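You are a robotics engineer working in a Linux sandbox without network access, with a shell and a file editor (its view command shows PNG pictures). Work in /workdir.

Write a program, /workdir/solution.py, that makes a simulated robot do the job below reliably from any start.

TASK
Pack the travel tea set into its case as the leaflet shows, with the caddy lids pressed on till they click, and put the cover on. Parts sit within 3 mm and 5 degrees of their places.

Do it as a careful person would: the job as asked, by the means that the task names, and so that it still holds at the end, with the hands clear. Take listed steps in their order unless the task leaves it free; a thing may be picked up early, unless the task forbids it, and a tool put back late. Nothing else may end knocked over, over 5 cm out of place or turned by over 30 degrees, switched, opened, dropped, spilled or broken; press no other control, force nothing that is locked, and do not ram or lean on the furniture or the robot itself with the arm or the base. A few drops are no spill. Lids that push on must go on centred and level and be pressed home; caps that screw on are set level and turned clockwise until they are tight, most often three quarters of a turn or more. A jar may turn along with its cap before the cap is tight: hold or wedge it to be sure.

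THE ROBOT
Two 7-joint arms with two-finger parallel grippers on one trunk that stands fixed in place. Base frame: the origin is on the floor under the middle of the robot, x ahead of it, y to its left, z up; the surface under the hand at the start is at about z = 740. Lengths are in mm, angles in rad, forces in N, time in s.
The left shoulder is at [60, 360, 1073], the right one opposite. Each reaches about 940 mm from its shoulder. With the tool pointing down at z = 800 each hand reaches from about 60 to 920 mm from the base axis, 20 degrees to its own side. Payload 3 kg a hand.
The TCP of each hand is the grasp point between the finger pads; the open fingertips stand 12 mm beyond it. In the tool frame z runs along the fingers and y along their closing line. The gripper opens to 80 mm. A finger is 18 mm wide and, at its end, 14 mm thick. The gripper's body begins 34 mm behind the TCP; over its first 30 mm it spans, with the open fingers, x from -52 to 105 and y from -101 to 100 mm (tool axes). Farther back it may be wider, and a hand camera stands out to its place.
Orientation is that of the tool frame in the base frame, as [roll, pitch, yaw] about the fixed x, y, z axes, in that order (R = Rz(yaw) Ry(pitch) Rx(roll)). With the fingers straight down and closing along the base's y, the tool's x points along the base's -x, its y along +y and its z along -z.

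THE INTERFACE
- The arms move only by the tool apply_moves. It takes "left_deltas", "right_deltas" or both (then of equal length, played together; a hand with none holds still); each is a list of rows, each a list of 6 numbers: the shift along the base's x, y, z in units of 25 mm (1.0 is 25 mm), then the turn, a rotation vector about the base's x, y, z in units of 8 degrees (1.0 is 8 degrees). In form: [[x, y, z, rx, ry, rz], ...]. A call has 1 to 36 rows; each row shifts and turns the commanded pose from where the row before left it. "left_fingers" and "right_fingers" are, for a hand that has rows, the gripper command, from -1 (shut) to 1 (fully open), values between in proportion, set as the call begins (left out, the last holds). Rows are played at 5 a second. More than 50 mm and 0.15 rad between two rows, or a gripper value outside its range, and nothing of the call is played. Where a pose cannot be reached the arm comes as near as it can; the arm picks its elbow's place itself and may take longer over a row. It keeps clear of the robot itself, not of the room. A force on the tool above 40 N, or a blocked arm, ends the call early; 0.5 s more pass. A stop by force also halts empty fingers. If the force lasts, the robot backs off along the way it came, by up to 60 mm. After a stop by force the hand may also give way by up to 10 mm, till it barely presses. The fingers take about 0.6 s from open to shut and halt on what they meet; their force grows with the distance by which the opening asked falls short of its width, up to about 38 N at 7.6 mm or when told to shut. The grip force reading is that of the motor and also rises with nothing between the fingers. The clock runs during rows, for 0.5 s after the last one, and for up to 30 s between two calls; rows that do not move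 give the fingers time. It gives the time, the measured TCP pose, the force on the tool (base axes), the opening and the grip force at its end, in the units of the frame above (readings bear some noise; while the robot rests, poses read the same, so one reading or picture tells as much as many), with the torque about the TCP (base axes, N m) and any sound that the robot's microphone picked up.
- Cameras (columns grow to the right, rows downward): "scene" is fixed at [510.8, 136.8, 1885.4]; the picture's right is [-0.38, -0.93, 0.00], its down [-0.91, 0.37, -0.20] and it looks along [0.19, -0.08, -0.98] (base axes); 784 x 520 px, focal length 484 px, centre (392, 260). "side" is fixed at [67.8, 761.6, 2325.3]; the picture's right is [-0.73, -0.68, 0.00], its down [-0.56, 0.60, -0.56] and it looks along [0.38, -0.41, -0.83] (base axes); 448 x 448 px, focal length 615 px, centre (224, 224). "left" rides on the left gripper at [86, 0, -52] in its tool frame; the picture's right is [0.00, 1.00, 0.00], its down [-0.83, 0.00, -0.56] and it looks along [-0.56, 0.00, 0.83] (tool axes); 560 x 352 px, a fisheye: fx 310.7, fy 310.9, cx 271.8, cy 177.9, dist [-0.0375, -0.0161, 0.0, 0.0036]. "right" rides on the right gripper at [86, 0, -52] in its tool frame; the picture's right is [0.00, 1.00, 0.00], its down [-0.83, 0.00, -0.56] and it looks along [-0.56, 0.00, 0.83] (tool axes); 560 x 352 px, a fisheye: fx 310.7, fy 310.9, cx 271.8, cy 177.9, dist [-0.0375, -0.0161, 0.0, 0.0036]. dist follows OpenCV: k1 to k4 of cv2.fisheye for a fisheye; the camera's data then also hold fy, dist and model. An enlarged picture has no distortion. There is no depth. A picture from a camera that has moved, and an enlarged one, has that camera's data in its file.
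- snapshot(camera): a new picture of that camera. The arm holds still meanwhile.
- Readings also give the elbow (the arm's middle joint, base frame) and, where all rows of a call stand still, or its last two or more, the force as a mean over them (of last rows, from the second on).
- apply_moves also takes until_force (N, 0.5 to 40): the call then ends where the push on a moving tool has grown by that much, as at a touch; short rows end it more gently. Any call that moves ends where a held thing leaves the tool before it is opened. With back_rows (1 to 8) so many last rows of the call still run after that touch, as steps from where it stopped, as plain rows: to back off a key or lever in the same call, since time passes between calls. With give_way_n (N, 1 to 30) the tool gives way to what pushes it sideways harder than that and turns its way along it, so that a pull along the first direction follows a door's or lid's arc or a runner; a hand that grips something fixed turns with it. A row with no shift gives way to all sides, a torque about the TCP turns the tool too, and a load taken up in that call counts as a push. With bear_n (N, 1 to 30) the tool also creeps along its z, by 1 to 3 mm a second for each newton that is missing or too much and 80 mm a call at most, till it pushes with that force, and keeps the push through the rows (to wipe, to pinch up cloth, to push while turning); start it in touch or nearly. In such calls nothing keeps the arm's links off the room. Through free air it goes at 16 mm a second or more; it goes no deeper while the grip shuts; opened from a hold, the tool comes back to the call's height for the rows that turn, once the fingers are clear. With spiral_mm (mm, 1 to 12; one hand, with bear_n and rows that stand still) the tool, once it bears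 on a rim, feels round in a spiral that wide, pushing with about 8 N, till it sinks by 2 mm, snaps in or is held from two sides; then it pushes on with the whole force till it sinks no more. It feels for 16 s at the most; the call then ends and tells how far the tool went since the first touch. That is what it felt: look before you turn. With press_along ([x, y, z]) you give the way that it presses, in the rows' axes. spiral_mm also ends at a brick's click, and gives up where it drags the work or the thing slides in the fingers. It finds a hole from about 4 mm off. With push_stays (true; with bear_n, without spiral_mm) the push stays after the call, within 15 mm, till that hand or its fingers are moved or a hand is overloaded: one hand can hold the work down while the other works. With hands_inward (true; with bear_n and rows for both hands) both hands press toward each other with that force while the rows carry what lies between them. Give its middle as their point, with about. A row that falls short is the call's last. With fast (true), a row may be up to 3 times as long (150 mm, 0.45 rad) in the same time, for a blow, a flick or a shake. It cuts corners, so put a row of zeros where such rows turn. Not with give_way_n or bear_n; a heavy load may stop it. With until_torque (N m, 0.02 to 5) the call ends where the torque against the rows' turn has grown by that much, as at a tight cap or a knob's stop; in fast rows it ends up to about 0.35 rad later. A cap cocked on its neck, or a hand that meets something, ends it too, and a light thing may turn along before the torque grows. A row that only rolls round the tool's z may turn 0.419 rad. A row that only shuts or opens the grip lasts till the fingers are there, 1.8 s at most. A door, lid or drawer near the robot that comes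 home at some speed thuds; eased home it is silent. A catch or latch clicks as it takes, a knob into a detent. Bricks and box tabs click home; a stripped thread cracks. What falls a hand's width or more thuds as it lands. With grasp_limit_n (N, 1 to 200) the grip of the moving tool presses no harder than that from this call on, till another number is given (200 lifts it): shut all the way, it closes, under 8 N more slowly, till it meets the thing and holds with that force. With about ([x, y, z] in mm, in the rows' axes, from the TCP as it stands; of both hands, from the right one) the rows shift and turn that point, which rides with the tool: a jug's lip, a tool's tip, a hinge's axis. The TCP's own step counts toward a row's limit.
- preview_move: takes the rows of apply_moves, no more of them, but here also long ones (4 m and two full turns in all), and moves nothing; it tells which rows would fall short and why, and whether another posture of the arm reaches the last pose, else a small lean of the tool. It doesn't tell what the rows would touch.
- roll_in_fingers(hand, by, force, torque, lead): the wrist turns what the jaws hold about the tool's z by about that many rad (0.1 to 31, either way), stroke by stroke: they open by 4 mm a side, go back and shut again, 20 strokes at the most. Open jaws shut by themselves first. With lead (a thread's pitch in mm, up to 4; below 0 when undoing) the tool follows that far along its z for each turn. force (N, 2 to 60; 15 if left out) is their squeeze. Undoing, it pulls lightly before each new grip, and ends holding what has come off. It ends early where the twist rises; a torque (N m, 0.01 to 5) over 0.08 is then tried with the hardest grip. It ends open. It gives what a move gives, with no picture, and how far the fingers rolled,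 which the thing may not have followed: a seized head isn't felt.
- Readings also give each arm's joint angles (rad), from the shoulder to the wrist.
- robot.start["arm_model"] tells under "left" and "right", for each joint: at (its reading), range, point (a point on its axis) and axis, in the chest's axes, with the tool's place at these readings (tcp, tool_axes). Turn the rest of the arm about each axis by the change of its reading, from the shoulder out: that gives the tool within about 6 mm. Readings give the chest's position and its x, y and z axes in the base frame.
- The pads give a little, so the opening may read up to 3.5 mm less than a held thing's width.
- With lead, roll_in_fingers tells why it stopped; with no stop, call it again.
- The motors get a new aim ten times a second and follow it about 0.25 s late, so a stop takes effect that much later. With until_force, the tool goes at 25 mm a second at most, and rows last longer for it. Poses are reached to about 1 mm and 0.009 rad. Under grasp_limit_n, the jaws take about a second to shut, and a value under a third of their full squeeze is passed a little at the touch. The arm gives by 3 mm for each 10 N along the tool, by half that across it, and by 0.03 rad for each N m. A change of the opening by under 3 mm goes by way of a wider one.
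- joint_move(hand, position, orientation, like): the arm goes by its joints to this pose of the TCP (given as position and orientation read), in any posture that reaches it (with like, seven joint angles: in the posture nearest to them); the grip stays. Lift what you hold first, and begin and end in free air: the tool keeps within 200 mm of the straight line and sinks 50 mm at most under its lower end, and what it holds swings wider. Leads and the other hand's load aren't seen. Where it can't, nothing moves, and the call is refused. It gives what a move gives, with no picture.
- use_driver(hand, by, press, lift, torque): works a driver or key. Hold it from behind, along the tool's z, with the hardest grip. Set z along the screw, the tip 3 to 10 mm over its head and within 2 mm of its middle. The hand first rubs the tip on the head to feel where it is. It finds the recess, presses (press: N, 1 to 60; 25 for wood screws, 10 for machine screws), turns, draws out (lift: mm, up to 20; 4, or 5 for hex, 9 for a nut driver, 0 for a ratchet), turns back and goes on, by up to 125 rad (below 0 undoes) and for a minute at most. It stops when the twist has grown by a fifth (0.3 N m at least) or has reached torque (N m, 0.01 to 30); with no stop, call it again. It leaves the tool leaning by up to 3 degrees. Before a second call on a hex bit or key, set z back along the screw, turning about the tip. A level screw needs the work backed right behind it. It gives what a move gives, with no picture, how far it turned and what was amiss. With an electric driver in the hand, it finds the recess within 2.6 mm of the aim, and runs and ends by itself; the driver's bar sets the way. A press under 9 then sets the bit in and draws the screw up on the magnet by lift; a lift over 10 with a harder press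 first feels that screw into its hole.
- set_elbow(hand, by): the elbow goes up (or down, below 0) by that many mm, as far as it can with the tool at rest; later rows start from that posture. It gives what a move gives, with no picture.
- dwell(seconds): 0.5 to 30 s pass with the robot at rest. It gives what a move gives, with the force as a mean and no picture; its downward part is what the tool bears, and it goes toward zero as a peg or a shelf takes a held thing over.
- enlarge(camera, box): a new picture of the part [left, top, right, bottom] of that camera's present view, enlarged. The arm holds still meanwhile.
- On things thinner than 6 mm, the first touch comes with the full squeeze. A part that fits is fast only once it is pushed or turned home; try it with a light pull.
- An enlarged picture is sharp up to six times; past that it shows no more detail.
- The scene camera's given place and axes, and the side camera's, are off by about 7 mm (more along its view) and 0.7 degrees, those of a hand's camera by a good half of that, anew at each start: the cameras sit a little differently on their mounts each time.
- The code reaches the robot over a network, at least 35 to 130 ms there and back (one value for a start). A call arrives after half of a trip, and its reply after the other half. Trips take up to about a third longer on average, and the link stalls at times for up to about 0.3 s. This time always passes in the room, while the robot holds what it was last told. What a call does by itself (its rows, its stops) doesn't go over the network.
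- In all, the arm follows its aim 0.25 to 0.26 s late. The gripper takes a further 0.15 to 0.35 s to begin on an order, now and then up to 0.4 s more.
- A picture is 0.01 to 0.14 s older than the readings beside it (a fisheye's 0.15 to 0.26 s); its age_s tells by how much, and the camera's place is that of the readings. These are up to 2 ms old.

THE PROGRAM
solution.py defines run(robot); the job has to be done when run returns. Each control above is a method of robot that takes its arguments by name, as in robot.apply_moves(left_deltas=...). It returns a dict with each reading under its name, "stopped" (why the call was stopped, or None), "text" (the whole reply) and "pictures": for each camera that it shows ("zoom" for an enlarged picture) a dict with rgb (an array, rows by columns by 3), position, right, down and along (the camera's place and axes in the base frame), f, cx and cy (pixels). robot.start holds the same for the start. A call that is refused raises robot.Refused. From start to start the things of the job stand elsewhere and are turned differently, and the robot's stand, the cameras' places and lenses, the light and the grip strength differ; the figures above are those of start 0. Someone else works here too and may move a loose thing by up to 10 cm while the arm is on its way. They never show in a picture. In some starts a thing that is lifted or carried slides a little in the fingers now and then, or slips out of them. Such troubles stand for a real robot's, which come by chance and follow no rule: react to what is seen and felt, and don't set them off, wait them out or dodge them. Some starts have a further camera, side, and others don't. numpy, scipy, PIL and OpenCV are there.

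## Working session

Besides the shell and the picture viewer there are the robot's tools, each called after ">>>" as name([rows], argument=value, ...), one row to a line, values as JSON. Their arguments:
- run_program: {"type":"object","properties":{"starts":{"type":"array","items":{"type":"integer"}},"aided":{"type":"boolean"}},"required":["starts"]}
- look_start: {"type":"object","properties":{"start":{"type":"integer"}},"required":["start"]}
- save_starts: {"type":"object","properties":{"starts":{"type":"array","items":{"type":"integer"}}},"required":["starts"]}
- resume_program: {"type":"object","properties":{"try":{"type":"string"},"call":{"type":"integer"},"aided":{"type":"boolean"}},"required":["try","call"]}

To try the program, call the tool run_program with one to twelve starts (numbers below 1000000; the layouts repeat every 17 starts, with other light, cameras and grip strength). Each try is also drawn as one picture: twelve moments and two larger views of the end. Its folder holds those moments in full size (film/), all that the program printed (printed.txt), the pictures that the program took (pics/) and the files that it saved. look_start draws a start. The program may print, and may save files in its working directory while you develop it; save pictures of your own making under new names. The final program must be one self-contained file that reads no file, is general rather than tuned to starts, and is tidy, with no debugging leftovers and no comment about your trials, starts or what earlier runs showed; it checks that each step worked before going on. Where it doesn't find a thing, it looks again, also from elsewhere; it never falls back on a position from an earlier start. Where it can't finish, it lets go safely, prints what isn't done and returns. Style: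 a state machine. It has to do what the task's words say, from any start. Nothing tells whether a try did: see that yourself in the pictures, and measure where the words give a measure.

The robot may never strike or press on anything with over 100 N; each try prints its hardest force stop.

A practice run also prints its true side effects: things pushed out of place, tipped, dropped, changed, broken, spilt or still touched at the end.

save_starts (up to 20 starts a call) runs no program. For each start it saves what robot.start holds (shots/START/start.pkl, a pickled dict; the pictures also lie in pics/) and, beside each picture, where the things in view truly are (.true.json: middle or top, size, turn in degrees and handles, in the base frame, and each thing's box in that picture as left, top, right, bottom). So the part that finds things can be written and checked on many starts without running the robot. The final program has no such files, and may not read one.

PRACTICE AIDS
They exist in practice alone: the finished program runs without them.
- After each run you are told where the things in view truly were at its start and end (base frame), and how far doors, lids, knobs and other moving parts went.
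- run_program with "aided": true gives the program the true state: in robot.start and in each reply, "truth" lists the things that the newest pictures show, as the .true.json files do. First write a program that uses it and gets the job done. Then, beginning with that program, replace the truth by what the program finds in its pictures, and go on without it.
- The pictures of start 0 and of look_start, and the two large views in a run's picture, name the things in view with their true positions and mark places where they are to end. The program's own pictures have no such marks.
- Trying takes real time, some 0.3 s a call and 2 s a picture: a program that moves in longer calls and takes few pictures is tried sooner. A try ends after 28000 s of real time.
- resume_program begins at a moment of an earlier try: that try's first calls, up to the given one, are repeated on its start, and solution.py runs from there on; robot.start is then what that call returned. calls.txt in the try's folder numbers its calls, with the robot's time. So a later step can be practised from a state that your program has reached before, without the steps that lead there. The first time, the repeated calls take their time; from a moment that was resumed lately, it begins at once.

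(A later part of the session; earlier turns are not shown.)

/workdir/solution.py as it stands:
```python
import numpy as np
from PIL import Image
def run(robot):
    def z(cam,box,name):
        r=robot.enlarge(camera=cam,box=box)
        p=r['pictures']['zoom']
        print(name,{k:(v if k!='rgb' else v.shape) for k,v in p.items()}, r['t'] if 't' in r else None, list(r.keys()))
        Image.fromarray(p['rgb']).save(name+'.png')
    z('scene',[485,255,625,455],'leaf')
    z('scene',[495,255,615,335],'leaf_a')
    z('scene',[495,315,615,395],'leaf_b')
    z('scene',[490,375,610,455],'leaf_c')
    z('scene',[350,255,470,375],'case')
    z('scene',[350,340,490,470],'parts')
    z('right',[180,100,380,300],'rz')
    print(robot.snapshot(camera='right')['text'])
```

View /workdir/tmp/leaf.png

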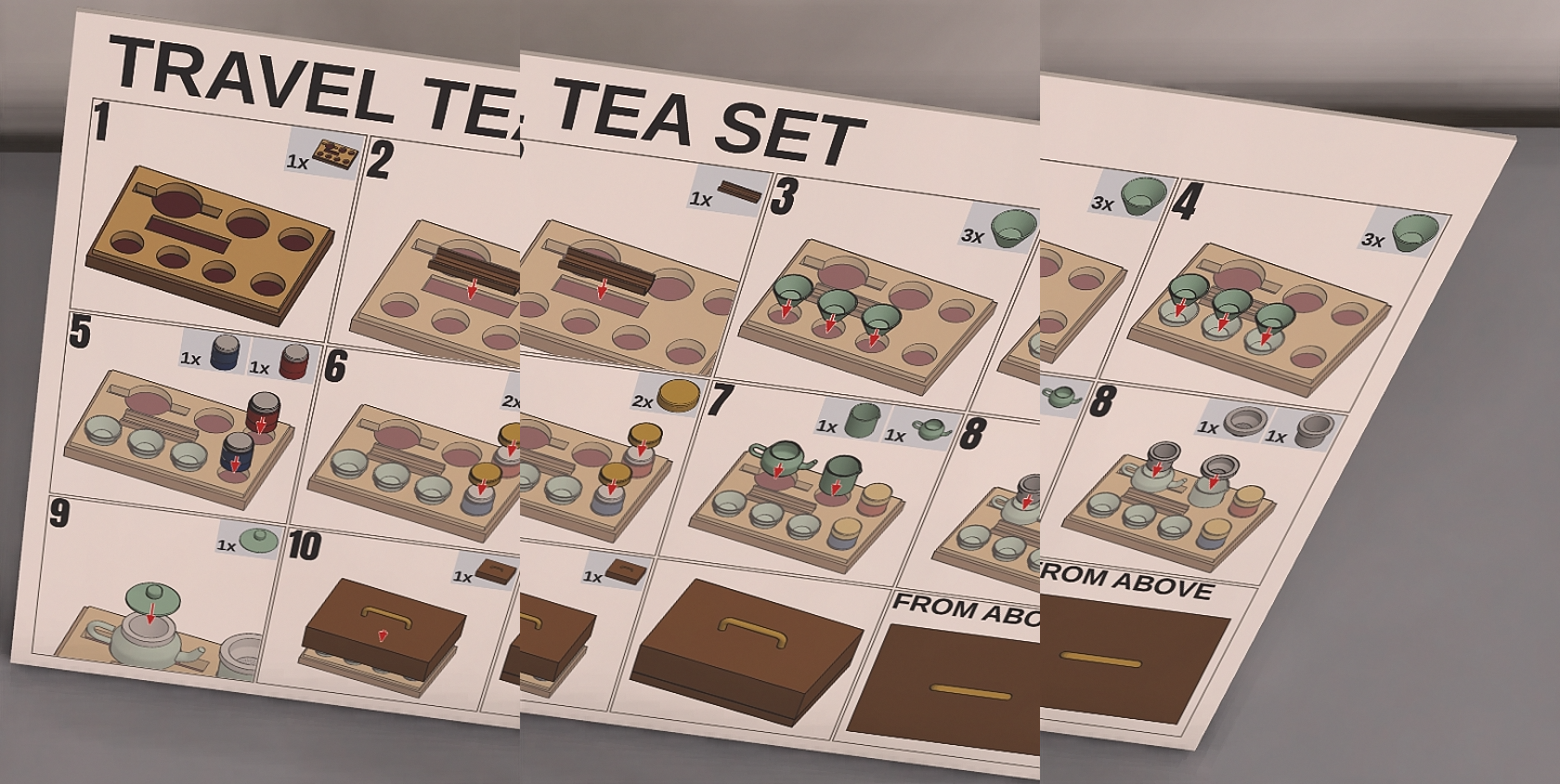

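View /workdir/runs/002_start1/film.png

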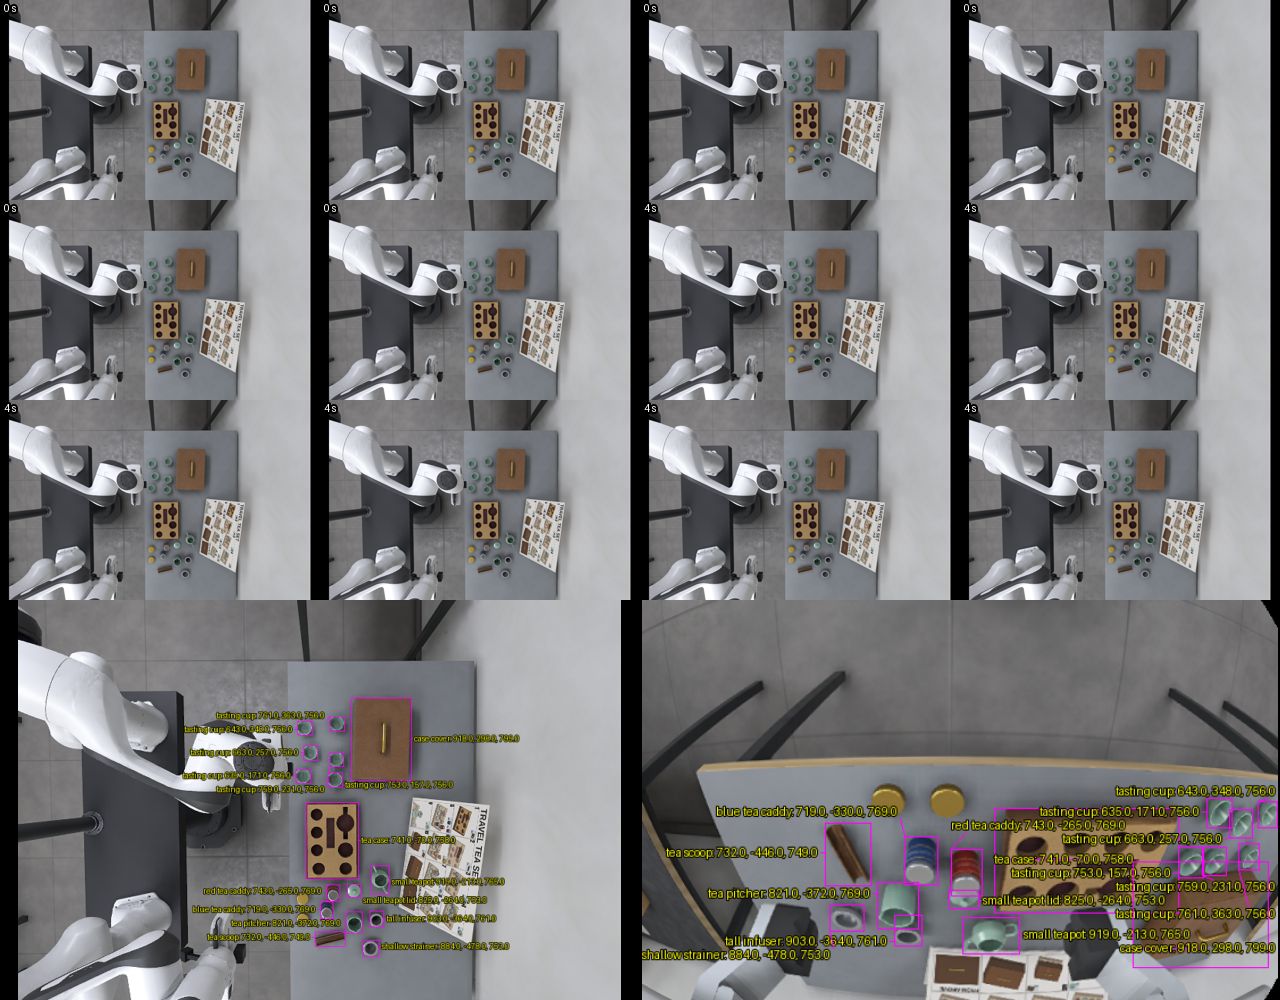

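View /workdir/runs/002_start1/parts.png

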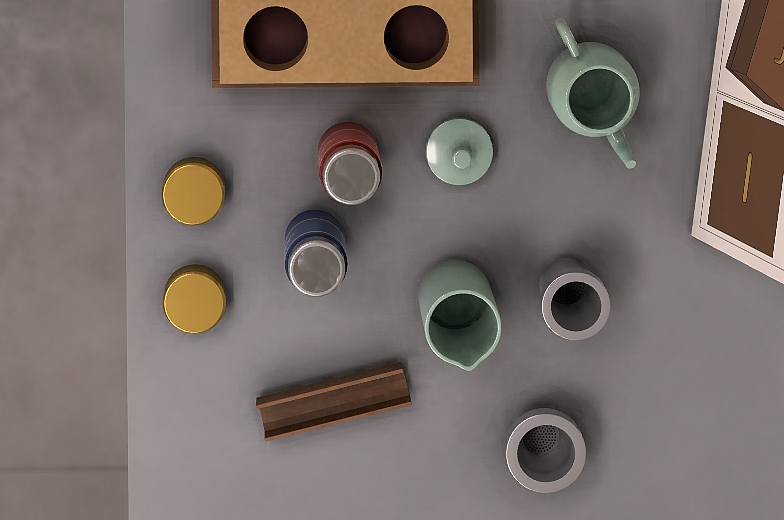

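View /workdir/runs/002_start1/case.png

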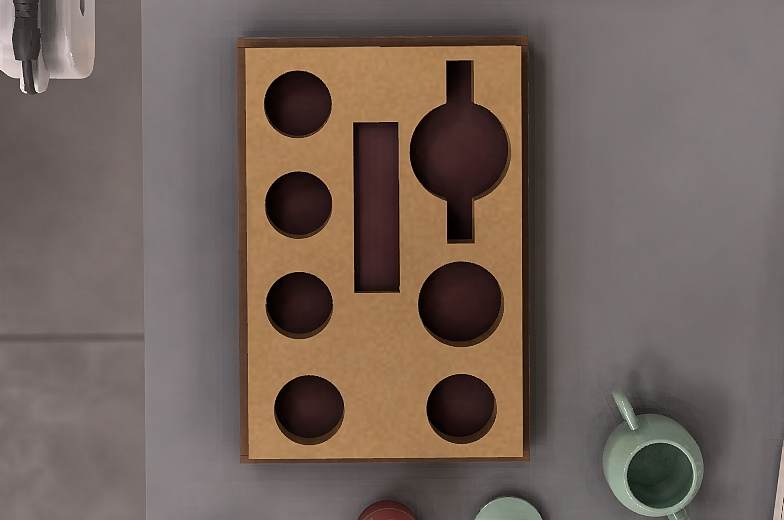

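View /workdir/runs/002_start1/rz.png

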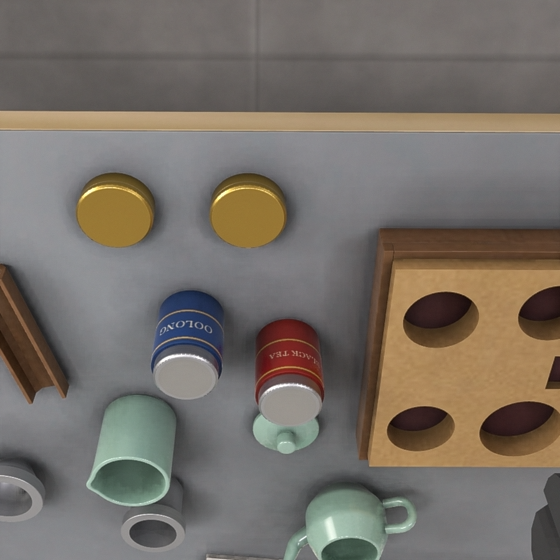

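```bash
mkdir -p /workdir/dev; cd /workdir; cat > dev/probe_lib.py <<'E'
import numpy as np, pickle, time, json
from scipy.spatial.transform import Rotation as Rot
from PIL import Image
def RR(yaw=0,tilt=0,roll=0,head=0):
    """tool pointing down, turned by yaw about z (deg), then tilted outward toward heading"""
    R0=np.diag([-1.,1,-1])
    h=np.radians(head); ax=np.array([np.sin(h),-np.cos(h),0])
    return Rot.from_rotvec(ax*np.radians(tilt)).as_matrix()@Rot.from_euler('z',yaw,degrees=True).as_matrix()@R0
class B:
    def __init__(s,robot):
        s.r=robot; s.last=dict(robot.start); s.log=[]
    def pose(s,h):
        return np.array(s.last[h+'_position'],float),Rot.from_euler('xyz',s.last[h+'_orientation']).as_matrix()
    def rows(s,h,p,R,step=45,ang=.14):
        p0,R0=s.pose(h); d=np.array(p)-p0; w=Rot.from_matrix(R@R0.T).as_rotvec()
        n=int(max(1,np.ceil(np.linalg.norm(d)/step),np.ceil(np.linalg.norm(w)/ang)))
        return [list(map(float,np.r_[d/n/25,np.degrees(w)/n/8]))]*n
    def go(s,h,p,R,still=2,step=45,**k):
        rows=s.rows(h,p,R,step)+[[0]*6]*still
        t=time.time()
        for i in range(0,len(rows),36):
            r=s.r.apply_moves(**{h+'_deltas':rows[i:i+36]},**k); s.last.update(r)
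        p1,R1=s.pose(h)
        print('go',h,np.round(p,1),'err',np.round(p1-p,1),np.round(np.degrees(Rot.from_matrix(R1@R.T).as_rotvec()),2),r['stopped'],'q',r[h+'_joint angles'],'pics',list(r.get('pictures',{})),'%.1fs'%(time.time()-t),'t',r['t'])
        return r
    def keep(s,name,p):
        s.log.append(dict(name=name,pic=p,state={k:v for k,v in s.last.items() if k not in('pictures','text','arm_model')}))
        Image.fromarray(p['rgb']).save(name+'.png')
    def zoom(s,cam,box,name):
        r=s.r.enlarge(camera=cam,box=[float(b) for b in box]); p=r['pictures']['zoom']; p['camera']=cam; s.keep(name,p); return p
    def snap(s,cam,name):
        r=s.r.snapshot(camera=cam); p=r['pictures'][cam]; p['camera']=cam; s.keep(name,p); return p
    def done(s):
        pickle.dump(s.log,open('log.pkl','wb'))
E
cat dev/probe_lib.py > solution.py; cat >> solution.py <<'E'
def run(robot):
    b=B(robot)
    r=b.go('left',[560,230,1000],RR(0))
    print(r['text']); print(r.keys())
    r=b.go('right',[560,-150,1000],RR(0))
    # left camera looks at right hand from its left side
    b.go('left',[560,160,960],RR(-90,0))
    b.go('left',[560,160,1030],RR(-90,50,head=-90))
    b.snap('left','l0'); b.zoom('left',[140,40,420,320],'hand_side')
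    b.go('right',[560,-150,1000],RR(-90))
    b.zoom('left',[140,40,420,320],'hand_back')
    b.go('right',[560,-150,1000],RR(-90),right_fingers=0.)
    b.zoom('left',[140,40,420,320],'hand_back_half')
    b.snap('right','r_half')
    b.go('right',[560,-150,1000],RR(-178),right_fingers=-1.)
    b.zoom('left',[140,40,420,320],'hand_side2')
    b.snap('right','r_shut')
    b.go('right',[560,-150,1000],RR(-90),right_fingers=1.)
    b.go('right',[560,-150,1000],RR(0))
    b.go('right',[560,-150,1000],RR(90))
    b.zoom('left',[140,40,420,320],'hand_front')
    for p,R in [([860,-360,770],RR(0)),([900,-360,770],RR(0,20)),([930,-360,770],RR(0,35)),([945,-360,770],RR(0,48)),([960,-360,770],RR(0,48))]:
        p0,R0=b.pose('right')
        row=list(map(float,np.r_[(np.array(p)-p0)/25,np.degrees(Rot.from_matrix(R@R0.T).as_rotvec())/8]))
        print(p,robot.preview_move(right_deltas=[row]))
    b.done()
E
```

```text
(no output)
```

>>> run_program(starts=[1])

```text
start 1: the program ran to its end; ended at 33 s after 23 calls; force stops 0; side effects: none; picture: runs/003_start1/film.png
truly, at the start (base frame, mm): tea case middle [741.0, -70.0, 758.0], turned -90.0 degrees; small teapot middle [919.0, -213.0, 765.0], turned -64.0 degrees; tall infuser middle [903.0, -364.0, 761.0], turned -86.0 degrees; small teapot lid middle [825.0, -264.0, 753.0], turned -88.0 degrees; tea pitcher middle [821.0, -372.0, 769.0], turned -81.0 degrees; shallow strainer middle [884.0, -478.0, 753.0], turned -62.0 degrees; tasting cup middle [635.0, 171.0, 756.0], turned -90.0 degrees; tasting cup middle [663.0, 257.0, 756.0], turned -77.0 degrees; tasting cup middle [643.0, 348.0, 756.0], turned -111.0 degrees; tasting cup middle [753.0, 157.0, 756.0], turned -102.0 degrees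; tasting cup middle [759.0, 231.0, 756.0], turned -95.0 degrees; tasting cup middle [761.0, 363.0, 756.0], turned -102.0 degrees; red tea caddy middle [743.0, -265.0, 769.0], turned -102.0 degrees; blue tea caddy middle [719.0, -330.0, 769.0], turned -86.0 degrees; tea scoop middle [732.0, -446.0, 749.0], turned 14.0 degrees; case cover middle [918.0, 298.0, 799.0], turned -92.0 degrees
truly, at the end (base frame, mm): tea case middle [741.0, -70.0, 758.0], turned -90.0 degrees; small teapot middle [919.0, -213.0, 765.0], turned -64.0 degrees; tall infuser middle [903.0, -364.0, 761.0], turned -86.0 degrees; small teapot lid middle [825.0, -264.0, 753.0], turned -88.0 degrees; tea pitcher middle [821.0, -372.0, 769.0], turned -81.0 degrees; shallow strainer middle [884.0, -478.0, 753.0], turned -62.0 degrees; tasting cup middle [635.0, 171.0, 756.0], turned -90.0 degrees; tasting cup middle [663.0, 257.0, 756.0], turned -77.0 degrees; tasting cup middle [643.0, 348.0, 756.0], turned -111.0 degrees; tasting cup middle [753.0, 157.0, 756.0], turned -102.0 degrees; tasting cup middle [759.0, 231.0, 756.0], turned -95.0 degrees; tasting cup middle [761.0, 363.0, 756.0], turned -102.0 degrees; red tea caddy middle [743.0, -265.0, 769.0], turned -102.0 degrees; blue tea caddy middle [719.0, -330.0, 769.0], turned -86.0 degrees; tea scoop middle [732.0, -446.0, 749.0], turned 14.0 degrees; case cover middle [918.0, 298.0, 799.0], turned -92.0 degrees
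orque', 'left_width', 'left_gripper_force', 'left_joint angles', 'left_elbow', 'right_position', 'right_orientation', 'right_contact_force', 'right_mean force', 'right_ft_torque', 'right_width', 'right_gripper_force', 'right_joint angles', 'right_elbow', "left joints allow a turn about the tool's z of", 'chest position', 'chest axes', 'pictures'])
go right [ 560 -150 1000] err [-0.8 -1.5  1. ] [-0.02  0.06  0.03] None q [0.161, 0.063, 0.237, 2.183, -0.019, 0.899, 0.408] pics [] 1.6s t 3.7
go left [560 160 960] err [-0.9 -1.1 -0.6] [-0.    0.03  0.01] None q [0.248, 0.119, 0.136, 2.232, -0.023, 0.792, -1.171] pics [] 2.7s t 7.1
go left [ 560  160 1030] err [ 1.3  1.1 -0.3] [-0.02 -0.06 -0.03] None q [0.07, 0.016, 0.091, 2.276, 1.08, 1.026, -2.094] pics [] 2.6s t 9.6
go right [ 560 -150 1000] err [ 0.5  0.8 -1.1] [ 0.11  0.09 -0.1 ] None q [0.216, 0.07, 0.185, 2.18, -0.014, 0.894, 1.981] pics [] 3.1s t 13.9
go right [ 560 -150 1000] err [ 0.3 -0.2  0. ] [0.11 0.09 0.01] None q [0.215, 0.068, 0.183, 2.18, -0.014, 0.895, 1.977] pics [] 1.1s t 15.6
go right [ 560 -150 1000] err [ 0.2 -0.8 -0.7] [-3.00e-02 -1.00e-02  3.45e+01] None q [1.606, 1.726, -1.943, 2.061, 1.534, 1.97, 2.072] pics [] 3.1s t 21.4
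go right [ 560 -150 1000] err [ 0.4 -0.3  0.8] [-0.17 -0.09  0.13] None q [1.7, 1.428, -1.805, 2.066, 1.33, 1.702, 1.171] pics [] 2.6s t 24.6
go right [ 560 -150 1000] err [ 0.3 -0.2 -0.8] [-0.09  0.11 -0.02] None q [1.728, 1.293, -1.747, 2.073, 1.241, 1.588, -0.372] pics [] 3.1s t 28.0
go right [ 560 -150 1000] err [0.2 0.3 0.8] [-0.17  0.21 -0.3 ] None q [1.759, 1.117, -1.686, 2.082, 1.115, 1.449, -1.887] pics [] 2.8s t 31.5
[860, -360, 770] {'stopped': None, 'text': 'every row is in reach', 'every row is in reach': '', 'pictures': {}}
[900, -360, 770] {'stopped': None, 'text': 'every row is in reach', 'every row is in reach': '', 'pictures': {}}
[930, -360, 770] {'stopped': None, 'text': 'every row is in reach', 'every row is in reach': '', 'pictures': {}}
[945, -360, 770] {'stopped': None, 'text': 'every row is in reach', 'every row is in reach': '', 'pictures': {}}
[960, -360, 770] {'stopped': None, 'text': 'right hand would fall short: row 1 (row 1: joint 2 at its end (1 is at the shoulder); short by 9.0 mm and 0.035 rad; no clear posture reaches the last pose from here)', 'right hand would fall short': 'row 1 (row 1: joint 2 at its end (1 is at the shoulder); short by 9.0 mm and 0.035 rad; no clear posture reaches the last pose from here)', 'pictures': {}}
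```

```bash
cd /workdir; head -30 runs/003_start1/printed.txt; cat runs/003_start1/calls.txt | tr '\n' ';'; python3 -c "
from PIL import Image
d='runs/003_start1/'
W=Image.new('RGB',(560*3,560*2))
for i,n in enumerate(['hand_side','hand_back','hand_back_half','hand_side2','hand_front']):
    W.paste(Image.open(d+n+'.png').rotate(180),((i%3)*560,(i//3)*560))
W.paste(Image.open(d+'r_half.png'),(1120,560))
W.save('tmp/a.png')"
```

```text
go left [ 560  230 1000] err [0.1 0.1 1.6] [-0.02  0.   -0.02] None q [0.225, -0.009, 0.03, 2.271, 0.0, 0.88, 0.253] pics [] 1.5s t 1.7
t: 1.7
left_position: [560.1, 230.1, 1001.6]
left_orientation: [3.142, 0.0, -3.142]
left_contact_force: [-0.8, 1.1, -0.7]
left_mean force: [0.18, -0.01, 0.02]
left_ft_torque: [-0.04, 0.0, -0.02]
left_width: 80.1
left_gripper_force: 0.1
left_joint angles: [0.225, -0.009, 0.03, 2.271, 0.0, 0.88, 0.253]
left_elbow: [138.4, 340.8, 1392.0]
right_position: [452.0, -290.9, 1086.6]
right_orientation: [3.142, 0.0, -3.141]
right_contact_force: [0.2, 0.0, -0.4]
right_mean force: [0.1, -0.44, 0.02]
right_ft_torque: [-0.01, 0.01, 0.0]
right_width: 80.0
right_gripper_force: 0.0
right_joint angles: [0.086, -0.473, 0.082, 2.508, 0.042, 1.108, 0.14]
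right_elbow: [-8.9, -359.7, 1390.3]
left joints allow a turn about the tool's z of: [3.84, -1.745]
chest position: [-0.0, 0.1, 1073.1]
chest axes: [[1.0, 0.0, 0.0], [0.0, 1.0, 0.0], [0.0, 0.0, 1.0]]
dict_keys(['stopped', 'text', 't', 'left_position', 'left_orientation', 'left_contact_force', 'left_mean force', 'left_ft_torque', 'left_width', 'left_gripper_force', 'left_joint angles', 'left_elbow', 'right_position', 'right_orientation', 'right_contact_force', 'right_mean force', 'right_ft_torque', 'right_width', 'right_gripper_force', 'right_joint angles', 'right_elbow', "left joints allow a turn about the tool's z of", 'chest position', 'chest axes', 'pictures'])
go right [ 560 -150 1000] err [-0.8 -1.5  1. ] [-0.02  0.06  0.03] None q [0.161, 0.063, 0.237, 2.183, -0.019, 0.899, 0.408] pics [] 1.6s t 3.7
go left [560 160 960] err [-0.9 -1.1 -0.6] [-0.    0.03  0.01] None q [0.248, 0.119, 0.136, 2.232, -0.023, 0.792, -1.171] pics [] 2.7s t 7.1
go left [ 560  160 1030] err [ 1.3  1.1 -0.3] [-0.02 -0.06 -0.03] None q [0.07, 0.016, 0.091, 2.276, 1.08, 1.026, -2.094] pics [] 2.6s t 9.6
go right [ 560 -150 1000] err [ 0.5  0.8 -1.1] [ 0.11  0.09 -0.1 ] None q [0.216, 0.07, 0.185, 2.18, -0.014, 0.894, 1.981] pics [] 3.1s t 13.9
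go right [ 560 -150 1000] err [ 0.3 -0.2  0. ] [0.11 0.09 0.01] None q [0.215, 0.068, 0.183, 2.18, -0.014, 0.895, 1.977] pics [] 1.1s t 15.6
go right [ 560 -150 1000] err [ 0.2 -0.8 -0.7] [-3.00e-02 -1.00e-02  3.45e+01] None q [1.606, 1.726, -1.943, 2.061, 1.534, 1.97, 2.072] pics [] 3.1s t 21.4
1 1.7 s apply_moves;2 3.7 s apply_moves;3 7.1 s apply_moves;4 9.6 s apply_moves;5 9.8 s snapshot;6 10.2 s enlarge;7 13.9 s apply_moves;8 14.0 s enlarge;9 15.6 s apply_moves;10 15.7 s enlarge;11 16.1 s snapshot;12 21.4 s apply_moves;13 21.6 s enlarge;14 22.0 s snapshot;15 24.6 s apply_moves;16 28.0 s apply_moves;17 31.5 s apply_moves;18 31.6 s enlarge;19 32.1 s preview_move;20 32.2 s preview_move;21 32.4 s preview_move;22 32.5 s preview_move;23 32.7 s preview_move;
```

View /workdir/tmp/a.png

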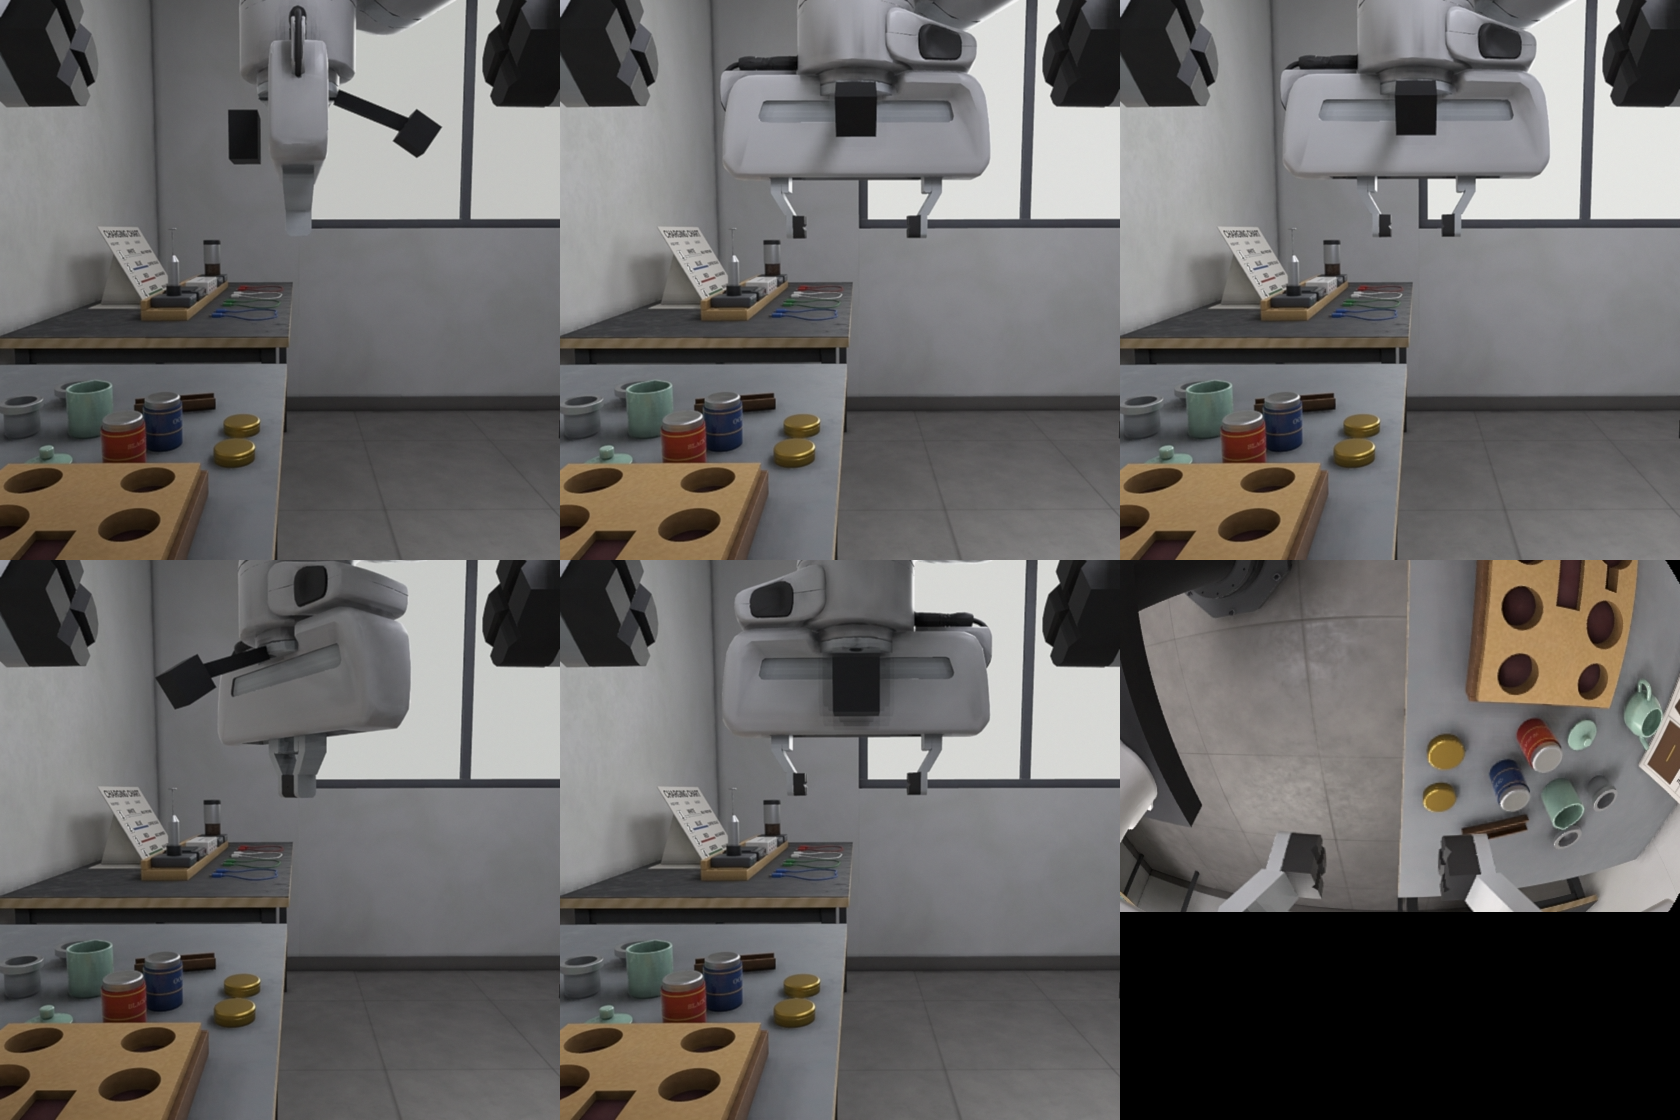

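```bash
cd /workdir; cat >> dev/probe_lib.py <<'E'
CAMP=np.array([86.4,0,-52.0]); CAMR=np.array([[0,1,0],[-.8269,0,-.5624],[-.5624,0,.8269]])
def aim(target,dist,R,up=0.):
    """TCP position that puts target at dist in front of the camera; up = degrees above the optical axis"""
    a=np.radians(up); d=R@(CAMR[2]*np.cos(a)-CAMR[1]*np.sin(a))
    return np.array(target)-d*dist-R@CAMP
def fish_box(b,h,target,half):
    p,R=b.pose(h); c=CAMR@(R.T@(np.array(target)-p)-CAMP); pic=b.r.start['pictures'][h]
    r=np.hypot(c[0],c[1]); th=np.arctan2(r,c[2]); k=pic['dist']
    td=th*(1+k[0]*th**2+k[1]*th**4+k[2]*th**6+k[3]*th**8)
    u=pic['cx']+pic['f']*td*c[0]/r; v=pic['cy']+pic['fy']*td*c[1]/r
    s=pic['f']*np.arctan(half/np.linalg.norm(c))
    return [max(u-s,0),max(v-s,0),min(u+s,560),min(v+s,352)]
E
cat dev/probe_lib.py > solution.py; cat >> solution.py <<'E'
def run(robot):
    b=B(robot)
    T={}
    for t in robot.start['truth']:
        T.setdefault(t['name'],[]).append(np.array(t['centre']))
    case=T['tea case'][0]+[0,0,18]
    b.go('left',[480,420,1050],RR(0))
    n=0
    def view(h,target,dist,R,half,name,up=0,full=False):
        p=aim(target,dist,R,up)
        b.go(h,p,R,still=3)
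        b.zoom(h,fish_box(b,h,target,half),name)
        if full: b.snap(h,name+'_f')
    for i,(yaw,tilt,head,d) in enumerate([(0,0,0,330),(0,-25,0,330),(45,0,0,330),(90,0,0,330),(135,10,0,330),(180,34,0,330),(180,34,0,230),(90,25,0,300),(0,15,0,330),(-45,0,0,330)]):
        view('right',case,d,RR(yaw,tilt,head=head),175,'case_r%d'%i,up=5,full=True)
    # profiles
    b.go('right',[500,-330,950],RR(0,30))
    objs=['small teapot','tall infuser','small teapot lid','tea pitcher','shallow strainer','red tea caddy','blue tea caddy','tea scoop']
    T['lid']=[np.array([628,-260,747.])]
    for j,cam in enumerate([[470,-200,800],[470,-480,800],[560,-330,900],[760,-680,800]]):
        head=[-20,20,0,80][j]; tilt=[45,45,22,45][j]
        R=RR(head,tilt,head=head)
        if j==3: b.go('right',[600,-600,950],RR(40,30,head=40))
        b.go('right',np.array(cam)-R@CAMP,R,still=3)
        b.snap('right','prof%d'%j)
        for o in objs+['lid']:
            try: b.zoom('right',fish_box(b,'right',T[o][0],70 if o in('small teapot','tea scoop') else 42),'prof%d_%s'%(j,o.replace(' ','_')))
            except robot.Refused as e: print(o,e)
    b.go('right',[600,-500,1000],RR(90,0))
    for o in objs+['lid']:
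        view('right',T[o][0],230,RR(180,34),70 if o in('small teapot','tea scoop') else 42,'top_'+o.replace(' ','_'),up=5)
    b.go('right',[500,-450,1000],RR(90,0))
    for i,(yaw,tilt,head,d) in enumerate([(0,0,0,330),(0,-25,0,330),(-90,0,0,330),(-179,34,0,330),(-90,25,0,300)]):
        view('left',case,d,RR(yaw,tilt,head=head),175,'case_l%d'%i,up=5,full=True)
    b.go('left',[500,100,1000],RR(0,0))
    cup=T['tasting cup'][0]
    view('left',cup,200,RR(0,-25),42,'cup_top')
    view('left',cup,200,RR(0,15),42,'cup_mid')
    view('left',cup,200,RR(0,50),42,'cup_side')
    cov=T['case cover'][0]
    b.zoom('left',fish_box(b,'left',cov,170),'cover_side')
    b.zoom('left',fish_box(b,'left',case+[-90,100,-10],50),'case_side')
    view('left',cov,380,RR(0,15),170,'cover_mid')
    b.zoom('left',fish_box(b,'left',cov+[0,0,45],70),'handle_mid')
    b.snap('left','cover_mid_f')
    b.go('left',[500,200,1000],RR(0,0))
    for d in [[0,0,0],[0,0,0],[1,0,0],[0,0,0],[0.5,0,0],[0.5,0,0],[-.5,0,0],[-.5,0,0],[0,0,-1],[0,0,-1],[0,0,1],[0,0,0]]:
        r=robot.apply_moves(left_deltas=[[x/25 for x in d]+[0,0,0]]); print(d,r['left_position'],r['left_orientation'],r['t'])
    b.done()
E
```

```text
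(no output)
```

>>> run_program(starts=[1], aided=true)

```text
start 1: the program ran to its end; ended at 148 s after 138 calls; force stops 0; side effects: none; picture: runs/004_start1/film.png
truly, at the start (base frame, mm): tea case middle [741.0, -70.0, 758.0], turned -90.0 degrees; small teapot middle [919.0, -213.0, 765.0], turned -64.0 degrees; tall infuser middle [903.0, -364.0, 761.0], turned -86.0 degrees; small teapot lid middle [825.0, -264.0, 753.0], turned -88.0 degrees; tea pitcher middle [821.0, -372.0, 769.0], turned -81.0 degrees; shallow strainer middle [884.0, -478.0, 753.0], turned -62.0 degrees; tasting cup middle [635.0, 171.0, 756.0], turned -90.0 degrees; tasting cup middle [663.0, 257.0, 756.0], turned -77.0 degrees; tasting cup middle [643.0, 348.0, 756.0], turned -111.0 degrees; tasting cup middle [753.0, 157.0, 756.0], turned -102.0 degrees; tasting cup middle [759.0, 231.0, 756.0], turned -95.0 degrees; tasting cup middle [761.0, 363.0, 756.0], turned -102.0 degrees; red tea caddy middle [743.0, -265.0, 769.0], turned -102.0 degrees; blue tea caddy middle [719.0, -330.0, 769.0], turned -86.0 degrees; tea scoop middle [732.0, -446.0, 749.0], turned 14.0 degrees; case cover middle [918.0, 298.0, 799.0], turned -92.0 degrees
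truly, at the end (base frame, mm): tea case middle [741.0, -70.0, 758.0], turned -90.0 degrees; small teapot middle [919.0, -213.0, 765.0], turned -64.0 degrees; tall infuser middle [903.0, -364.0, 761.0], turned -86.0 degrees; small teapot lid middle [825.0, -264.0, 753.0], turned -88.0 degrees; tea pitcher middle [821.0, -372.0, 769.0], turned -81.0 degrees; shallow strainer middle [884.0, -478.0, 753.0], turned -62.0 degrees; tasting cup middle [635.0, 171.0, 756.0], turned -90.0 degrees; tasting cup middle [663.0, 257.0, 756.0], turned -77.0 degrees; tasting cup middle [643.0, 348.0, 756.0], turned -111.0 degrees; tasting cup middle [753.0, 157.0, 756.0], turned -102.0 degrees; tasting cup middle [759.0, 231.0, 756.0], turned -95.0 degrees; tasting cup middle [761.0, 363.0, 756.0], turned -102.0 degrees; red tea caddy middle [743.0, -265.0, 769.0], turned -102.0 degrees; blue tea caddy middle [719.0, -330.0, 769.0], turned -86.0 degrees; tea scoop middle [732.0, -446.0, 749.0], turned 14.0 degrees; case cover middle [918.0, 298.0, 799.0], turned -92.0 degrees
 err [ 0.6  0.3 -2.2] [-0.23 -0.21 -0.13] None q [-1.22, -0.36, 1.007, 2.482, 0.389, 0.892, -2.061] pics [] 3.0s t 97.8
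go left [ 666.3  -70.  1012. ] err [-0.7 -1.3 -1.9] [-0.02  0.   -0.02] None q [0.504, 0.7, 0.171, 1.206, -0.115, 1.246, 0.674] pics [] 3.0s t 101.4
go left [ 773.   -70.  1021.5] err [-77.    0.   -6.4] [ -0.21 -18.07  -0.03] None q [0.515, 1.028, 0.173, 0.599, -0.077, 1.618, 0.611] pics [] 1.1s t 103.6
go left [ 741.     4.7 1012. ] err [ 1.1 -1.   0.5] [-0.11 -0.32  0.3 ] None q [0.291, 0.846, 0.344, 0.979, -0.264, 1.347, -0.983] pics [] 3.3s t 108.0
go left [ 670.9  -68.7 1013.4] err [ 1.1  1.7 -0.9] [ 0.06 -0.21 -0.14] None q [0.318, 0.513, 0.387, 1.679, -0.918, 0.667, -1.861] pics [] 2.7s t 112.4
go left [652.3  -9.9 966.2] err [-0.1 -0.8  0.7] [-0.17  0.44 -0.1 ] None q [0.361, 0.44, 0.236, 1.855, -0.623, 0.567, -0.531] pics [] 2.8s t 116.8
go left [ 500  100 1000] err [-0.1 -0.6  0.4] [ 0.32  0.4  -0.04] None q [0.353, -0.017, 0.182, 2.283, 0.003, 0.885, 0.532] pics [] 2.7s t 121.1
go left [659.3 171.  869.8] err [-0.4  1.5 -1. ] [-0.03 -0.08  0.22] None q [0.201, 0.733, 0.089, 1.473, 0.059, 1.356, 0.258] pics [] 1.5s t 123.3
go left [580.5 171.  858.8] err [-0.5 -0.8 -0.3] [ 0.2   0.1  -0.27] None q [0.429, 0.318, -0.093, 2.367, -0.274, 0.223, 0.6] pics [] 1.9s t 126.0
go left [531.4 171.  808.9] err [1.  1.1 0.8] [-0.24 -0.13  0.2 ] None q [1.962, 1.372, -1.103, 2.361, 2.635, 0.4, -1.086] pics [] 3.6s t 130.8
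go left [ 727.2  298.  1019.3] err [-2.1 -1.6  1. ] [ 0.03  0.22 -0.31] None q [1.232, 0.977, -1.464, 1.812, 1.14, 1.124, -0.532] pics [] 1.7s t 134.8
go left [ 500  200 1000] err [ 2.4  0.8 -1.3] [-0.09 -0.29  0.21] None q [1.96, 0.988, -1.785, 2.344, 1.009, 1.307, -0.37] pics [] 1.9s t 138.3
[0, 0, 0] [502.6, 200.9, 998.7] [-3.14, 0.003, -3.136] 139.2
[0, 0, 0] [502.6, 200.9, 998.7] [-3.14, 0.003, -3.136] 140.0
[1, 0, 0] [502.6, 200.9, 998.7] [-3.14, 0.003, -3.136] 140.8
[0, 0, 0] [502.6, 200.9, 998.7] [-3.14, 0.003, -3.136] 141.6
[0.5, 0, 0] [503.5, 201.1, 998.8] [-3.14, 0.003, -3.138] 142.5
[0.5, 0, 0] [503.5, 199.7, 998.7] [-3.14, 0.003, -3.138] 143.4
[-0.5, 0, 0] [503.5, 199.8, 998.7] [-3.14, 0.003, -3.136] 144.2
[-0.5, 0, 0] [503.6, 199.8, 998.7] [-3.14, 0.003, -3.136] 145.0
[0, 0, -1] [503.6, 200.2, 997.7] [-3.14, 0.003, -3.136] 145.8
[0, 0, -1] [502.7, 200.2, 997.8] [-3.14, 0.003, -3.136] 146.7
[0, 0, 1] [502.6, 201.1, 997.6] [-3.14, 0.003, -3.138] 147.5
[0, 0, 0] [502.6, 201.1, 997.7] [-3.14, 0.003, -3.136] 148.3
```

```bash
cd /workdir; head -26 runs/004_start1/printed.txt | cut -c1-170; cat > dev/mont.py <<'E'
import sys
from PIL import Image, ImageDraw
def mont(files,out,cols=3,size=None,rot=0):
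    ims=[Image.open(f).convert('RGB').rotate(rot) for f in files]
    w=size or max(i.width for i in ims); 
    if size: ims=[i.resize((int(i.width*size/max(i.size)),int(i.height*size/max(i.size))),Image.LANCZOS) for i in ims]
    h=max(i.height for i in ims)
    W=Image.new('RGB',(w*cols,h*((len(ims)+cols-1)//cols)))
    for k,i in enumerate(ims):
        ImageDraw.Draw(i).text((3,3),files[k].split('/')[-1],fill=(255,255,0)); W.paste(i,((k%cols)*w,(k//cols)*h))
    W.save(out)
if __name__=='__main__':
    a=sys.argv; mont(a[5:],a[1],int(a[2]),int(a[3]) or None,int(a[4]))
E
cd runs/004_start1; python3 ../../dev/mont.py ../../tmp/a.png 4 400 0 case_r?.png case_l[01].png;  python3 ../../dev/mont.py ../../tmp/b.png 3 0 180 prof1_*.png
```

```text
go left [ 480  420 1050] err [ 0.1  0.7 -0.1] [-0.02  0.   -0.02] None q [0.052, -0.354, -0.187, 2.498, -0.077, 0.993, -0.082] pics [] 2.3s t 2.4
go right [ 666.3  -70.  1012. ] err [-0.4 -0.8  0.4] [-0.02 -0.    0.03] None q [0.244, 0.436, 0.237, 1.632, -0.112, 1.087, 0.513] pics [] 2.4s t 5.3
go right [ 773.   -70.  1021.5] err [-40.2  -0.9  -2.5] [-0.09 -9.19 -0.  ] None q [0.311, 1.073, 0.216, 0.49, -0.079, 1.84, 0.429] pics [] 2.1s t 7.6
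go right [ 688.2 -122.8 1012. ] err [ 1.8  1.  -2.3] [-0.11  0.14  0.01] None q [0.101, 0.456, 0.309, 1.62, -0.154, 1.093, -0.333] pics [] 2.2s t 11.0
go right [ 741.  -144.7 1012. ] err [-0.2 -0.1 -0.2] [ 0.11  0.32 -0.13] None q [0.009, 0.609, 0.4, 1.393, -0.239, 1.19, -1.136] pics [] 2.1s t 14.1
go right [ 752.  -122.8 1017.6] err [0.4 1.2 0.5] [0.03 0.06 0.11] None q [-0.051, 0.586, 0.503, 1.487, -0.398, 0.995, -1.805] pics [] 1.7s t 17.3
go right [ 671.   -70.  1013.4] err [-0.1  0.3 -2.1] [ 0.08 -0.03  0.05] None q [-0.005, 0.314, 0.471, 2.004, -0.927, 0.457, -1.969] pics [] 2.5s t 20.6
go right [679.3 -70.  913.8] err [0.7 0.  0.9] [ 0.08 -0.03  0.05] None q [0.099, 0.506, 0.33, 1.943, -1.215, 0.368, -1.71] pics [] 1.9s t 23.3
go right [ 652.3 -130.1  966.2] err [-0.4 -1.4  0.8] [ 0.    0.21 -0.13] None q [0.042, 0.271, 0.321, 2.138, -0.613, 0.396, -0.705] pics [] 2.1s t 27.8
go right [607.8 -70.  984.6] err [-0.1  0.2  1.1] [-0.25 -0.13  0.14] None q [0.279, 0.222, 0.232, 2.086, -0.307, 0.63, 0.728] pics [] 2.4s t 32.2
go right [ 688.2  -17.2 1012. ] err [ 0.4 -0.4  0.5] [-0.06  0.23 -0.13] None q [0.346, 0.592, 0.206, 1.382, -0.124, 1.185, 1.351] pics [] 2.2s t 35.5
go right [ 500 -330  950] err [-1.   0.5  0.1] [0.18 0.09 0.13] None q [-0.079, -0.173, 0.002, 2.843, -0.686, -0.065, 0.62] pics [] 2.5s t 39.0
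go right [ 562.  -233.5  824.3] err [ 1.5 -0.3  0.7] [ 0.07 -0.24  0.06] None q [-1.684, -0.899, 2.115, 2.587, -0.068, -0.415, 1.227] pics [] 2.7s t 42.1
go right [ 562.  -446.5  824.3] err [  2.4 183.1   0.3] [ -0.08   0.19 -34.48] None q [-1.869, -0.824, 2.217, 2.618, -0.017, -0.569, 0.981] pics [] 1.3s t 47.6
go right [ 659.6 -330.   884.2] err [-24.4  16.2 -12.6] [-1.21 -5.65 -3.28] None q [-2.873, -0.363, 2.857, 2.365, -0.682, -0.07, 0.773] pics [] 1.3s t 53.9
go right [ 600 -600  950] err [-0.8 -2.2  0.1] [-0.18  0.34  0.24] None q [-2.621, -0.508, 2.011, 2.098, 1.199, 1.044, -2.002] pics [] 4.1s t 63.1
go right [ 777.  -583.6  824.3] err [-45.2  -5.2  33.5] [ -3.57   1.99 -10.61] None q [-2.855, -1.655, 1.539, 1.393, 2.225, 2.054, -2.161] pics [] 2.7s t 65.6
go right [ 600 -500 1000] err [-1.9  0.1 -1. ] [ 0.11 -0.09 -0.3 ] None q [-2.135, -1.456, 1.337, 2.021, 1.365, 1.731, -2.609] pics [] 1.8s t 73.0
go right [ 857.3 -213.   902.8] err [ 1.9 -1.6  1.6] [-0.17  0.08 -0.34] None q [-2.103, -1.506, 1.733, 1.386, 1.712, 0.871, -3.574] pics [] 2.0s t 76.6
go right [ 841.3 -364.   898.8] err [ 0.1  0.8 -1.7] [ 0.03 -0.26  0.53] None q [-2.848, -0.784, 2.845, 1.62, 0.698, 0.206, -3.653] pics [] 1.7s t 79.7
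go right [ 763.3 -264.   890.8] err [-1.8  0.5 -0.9] [-0.31 -0.03  0.08] None q [-2.578, -0.642, 2.779, 1.93, 0.712, 0.044, -3.517] pics [] 1.1s t 82.0
go right [ 759.3 -372.   906.8] err [ 0.2 36.7 -4.1] [-0.5   0.37 -0.45] None q [-2.763, -0.574, 2.866, 1.97, 0.714, 0.049, -3.649] pics [] 0.9s t 83.7
go right [ 822.3 -478.   890.8] err [-48.9 118.3  11.5] [-0.6   1.   -0.97] None q [-2.81, -0.602, 2.862, 1.915, 0.696, 0.093, -3.656] pics [] 0.8s t 85.0
go right [ 681.3 -265.   906.8] err [ 0.5 -1.8  1.3] [-0.31  0.2  -0.21] None q [-2.527, -0.428, 2.794, 2.236, 0.714, -0.077, -3.531] pics [] 1.5s t 87.3
go right [ 657.3 -330.   906.8] err [-1.   2.5 -0.9] [-0.27 -0.38 -0.18] None q [-2.876, -0.333, 2.876, 2.396, -0.312, -0.188, -2.775] pics [] 2.1s t 90.4
go right [ 670.3 -446.   886.8] err [-14.  118.5  19.1] [-0.27 -0.38 -0.18] None q [-2.876, -0.333, 2.876, 2.396, -0.312, -0.188, -2.775] pics [] 0.9s t 91.7
```

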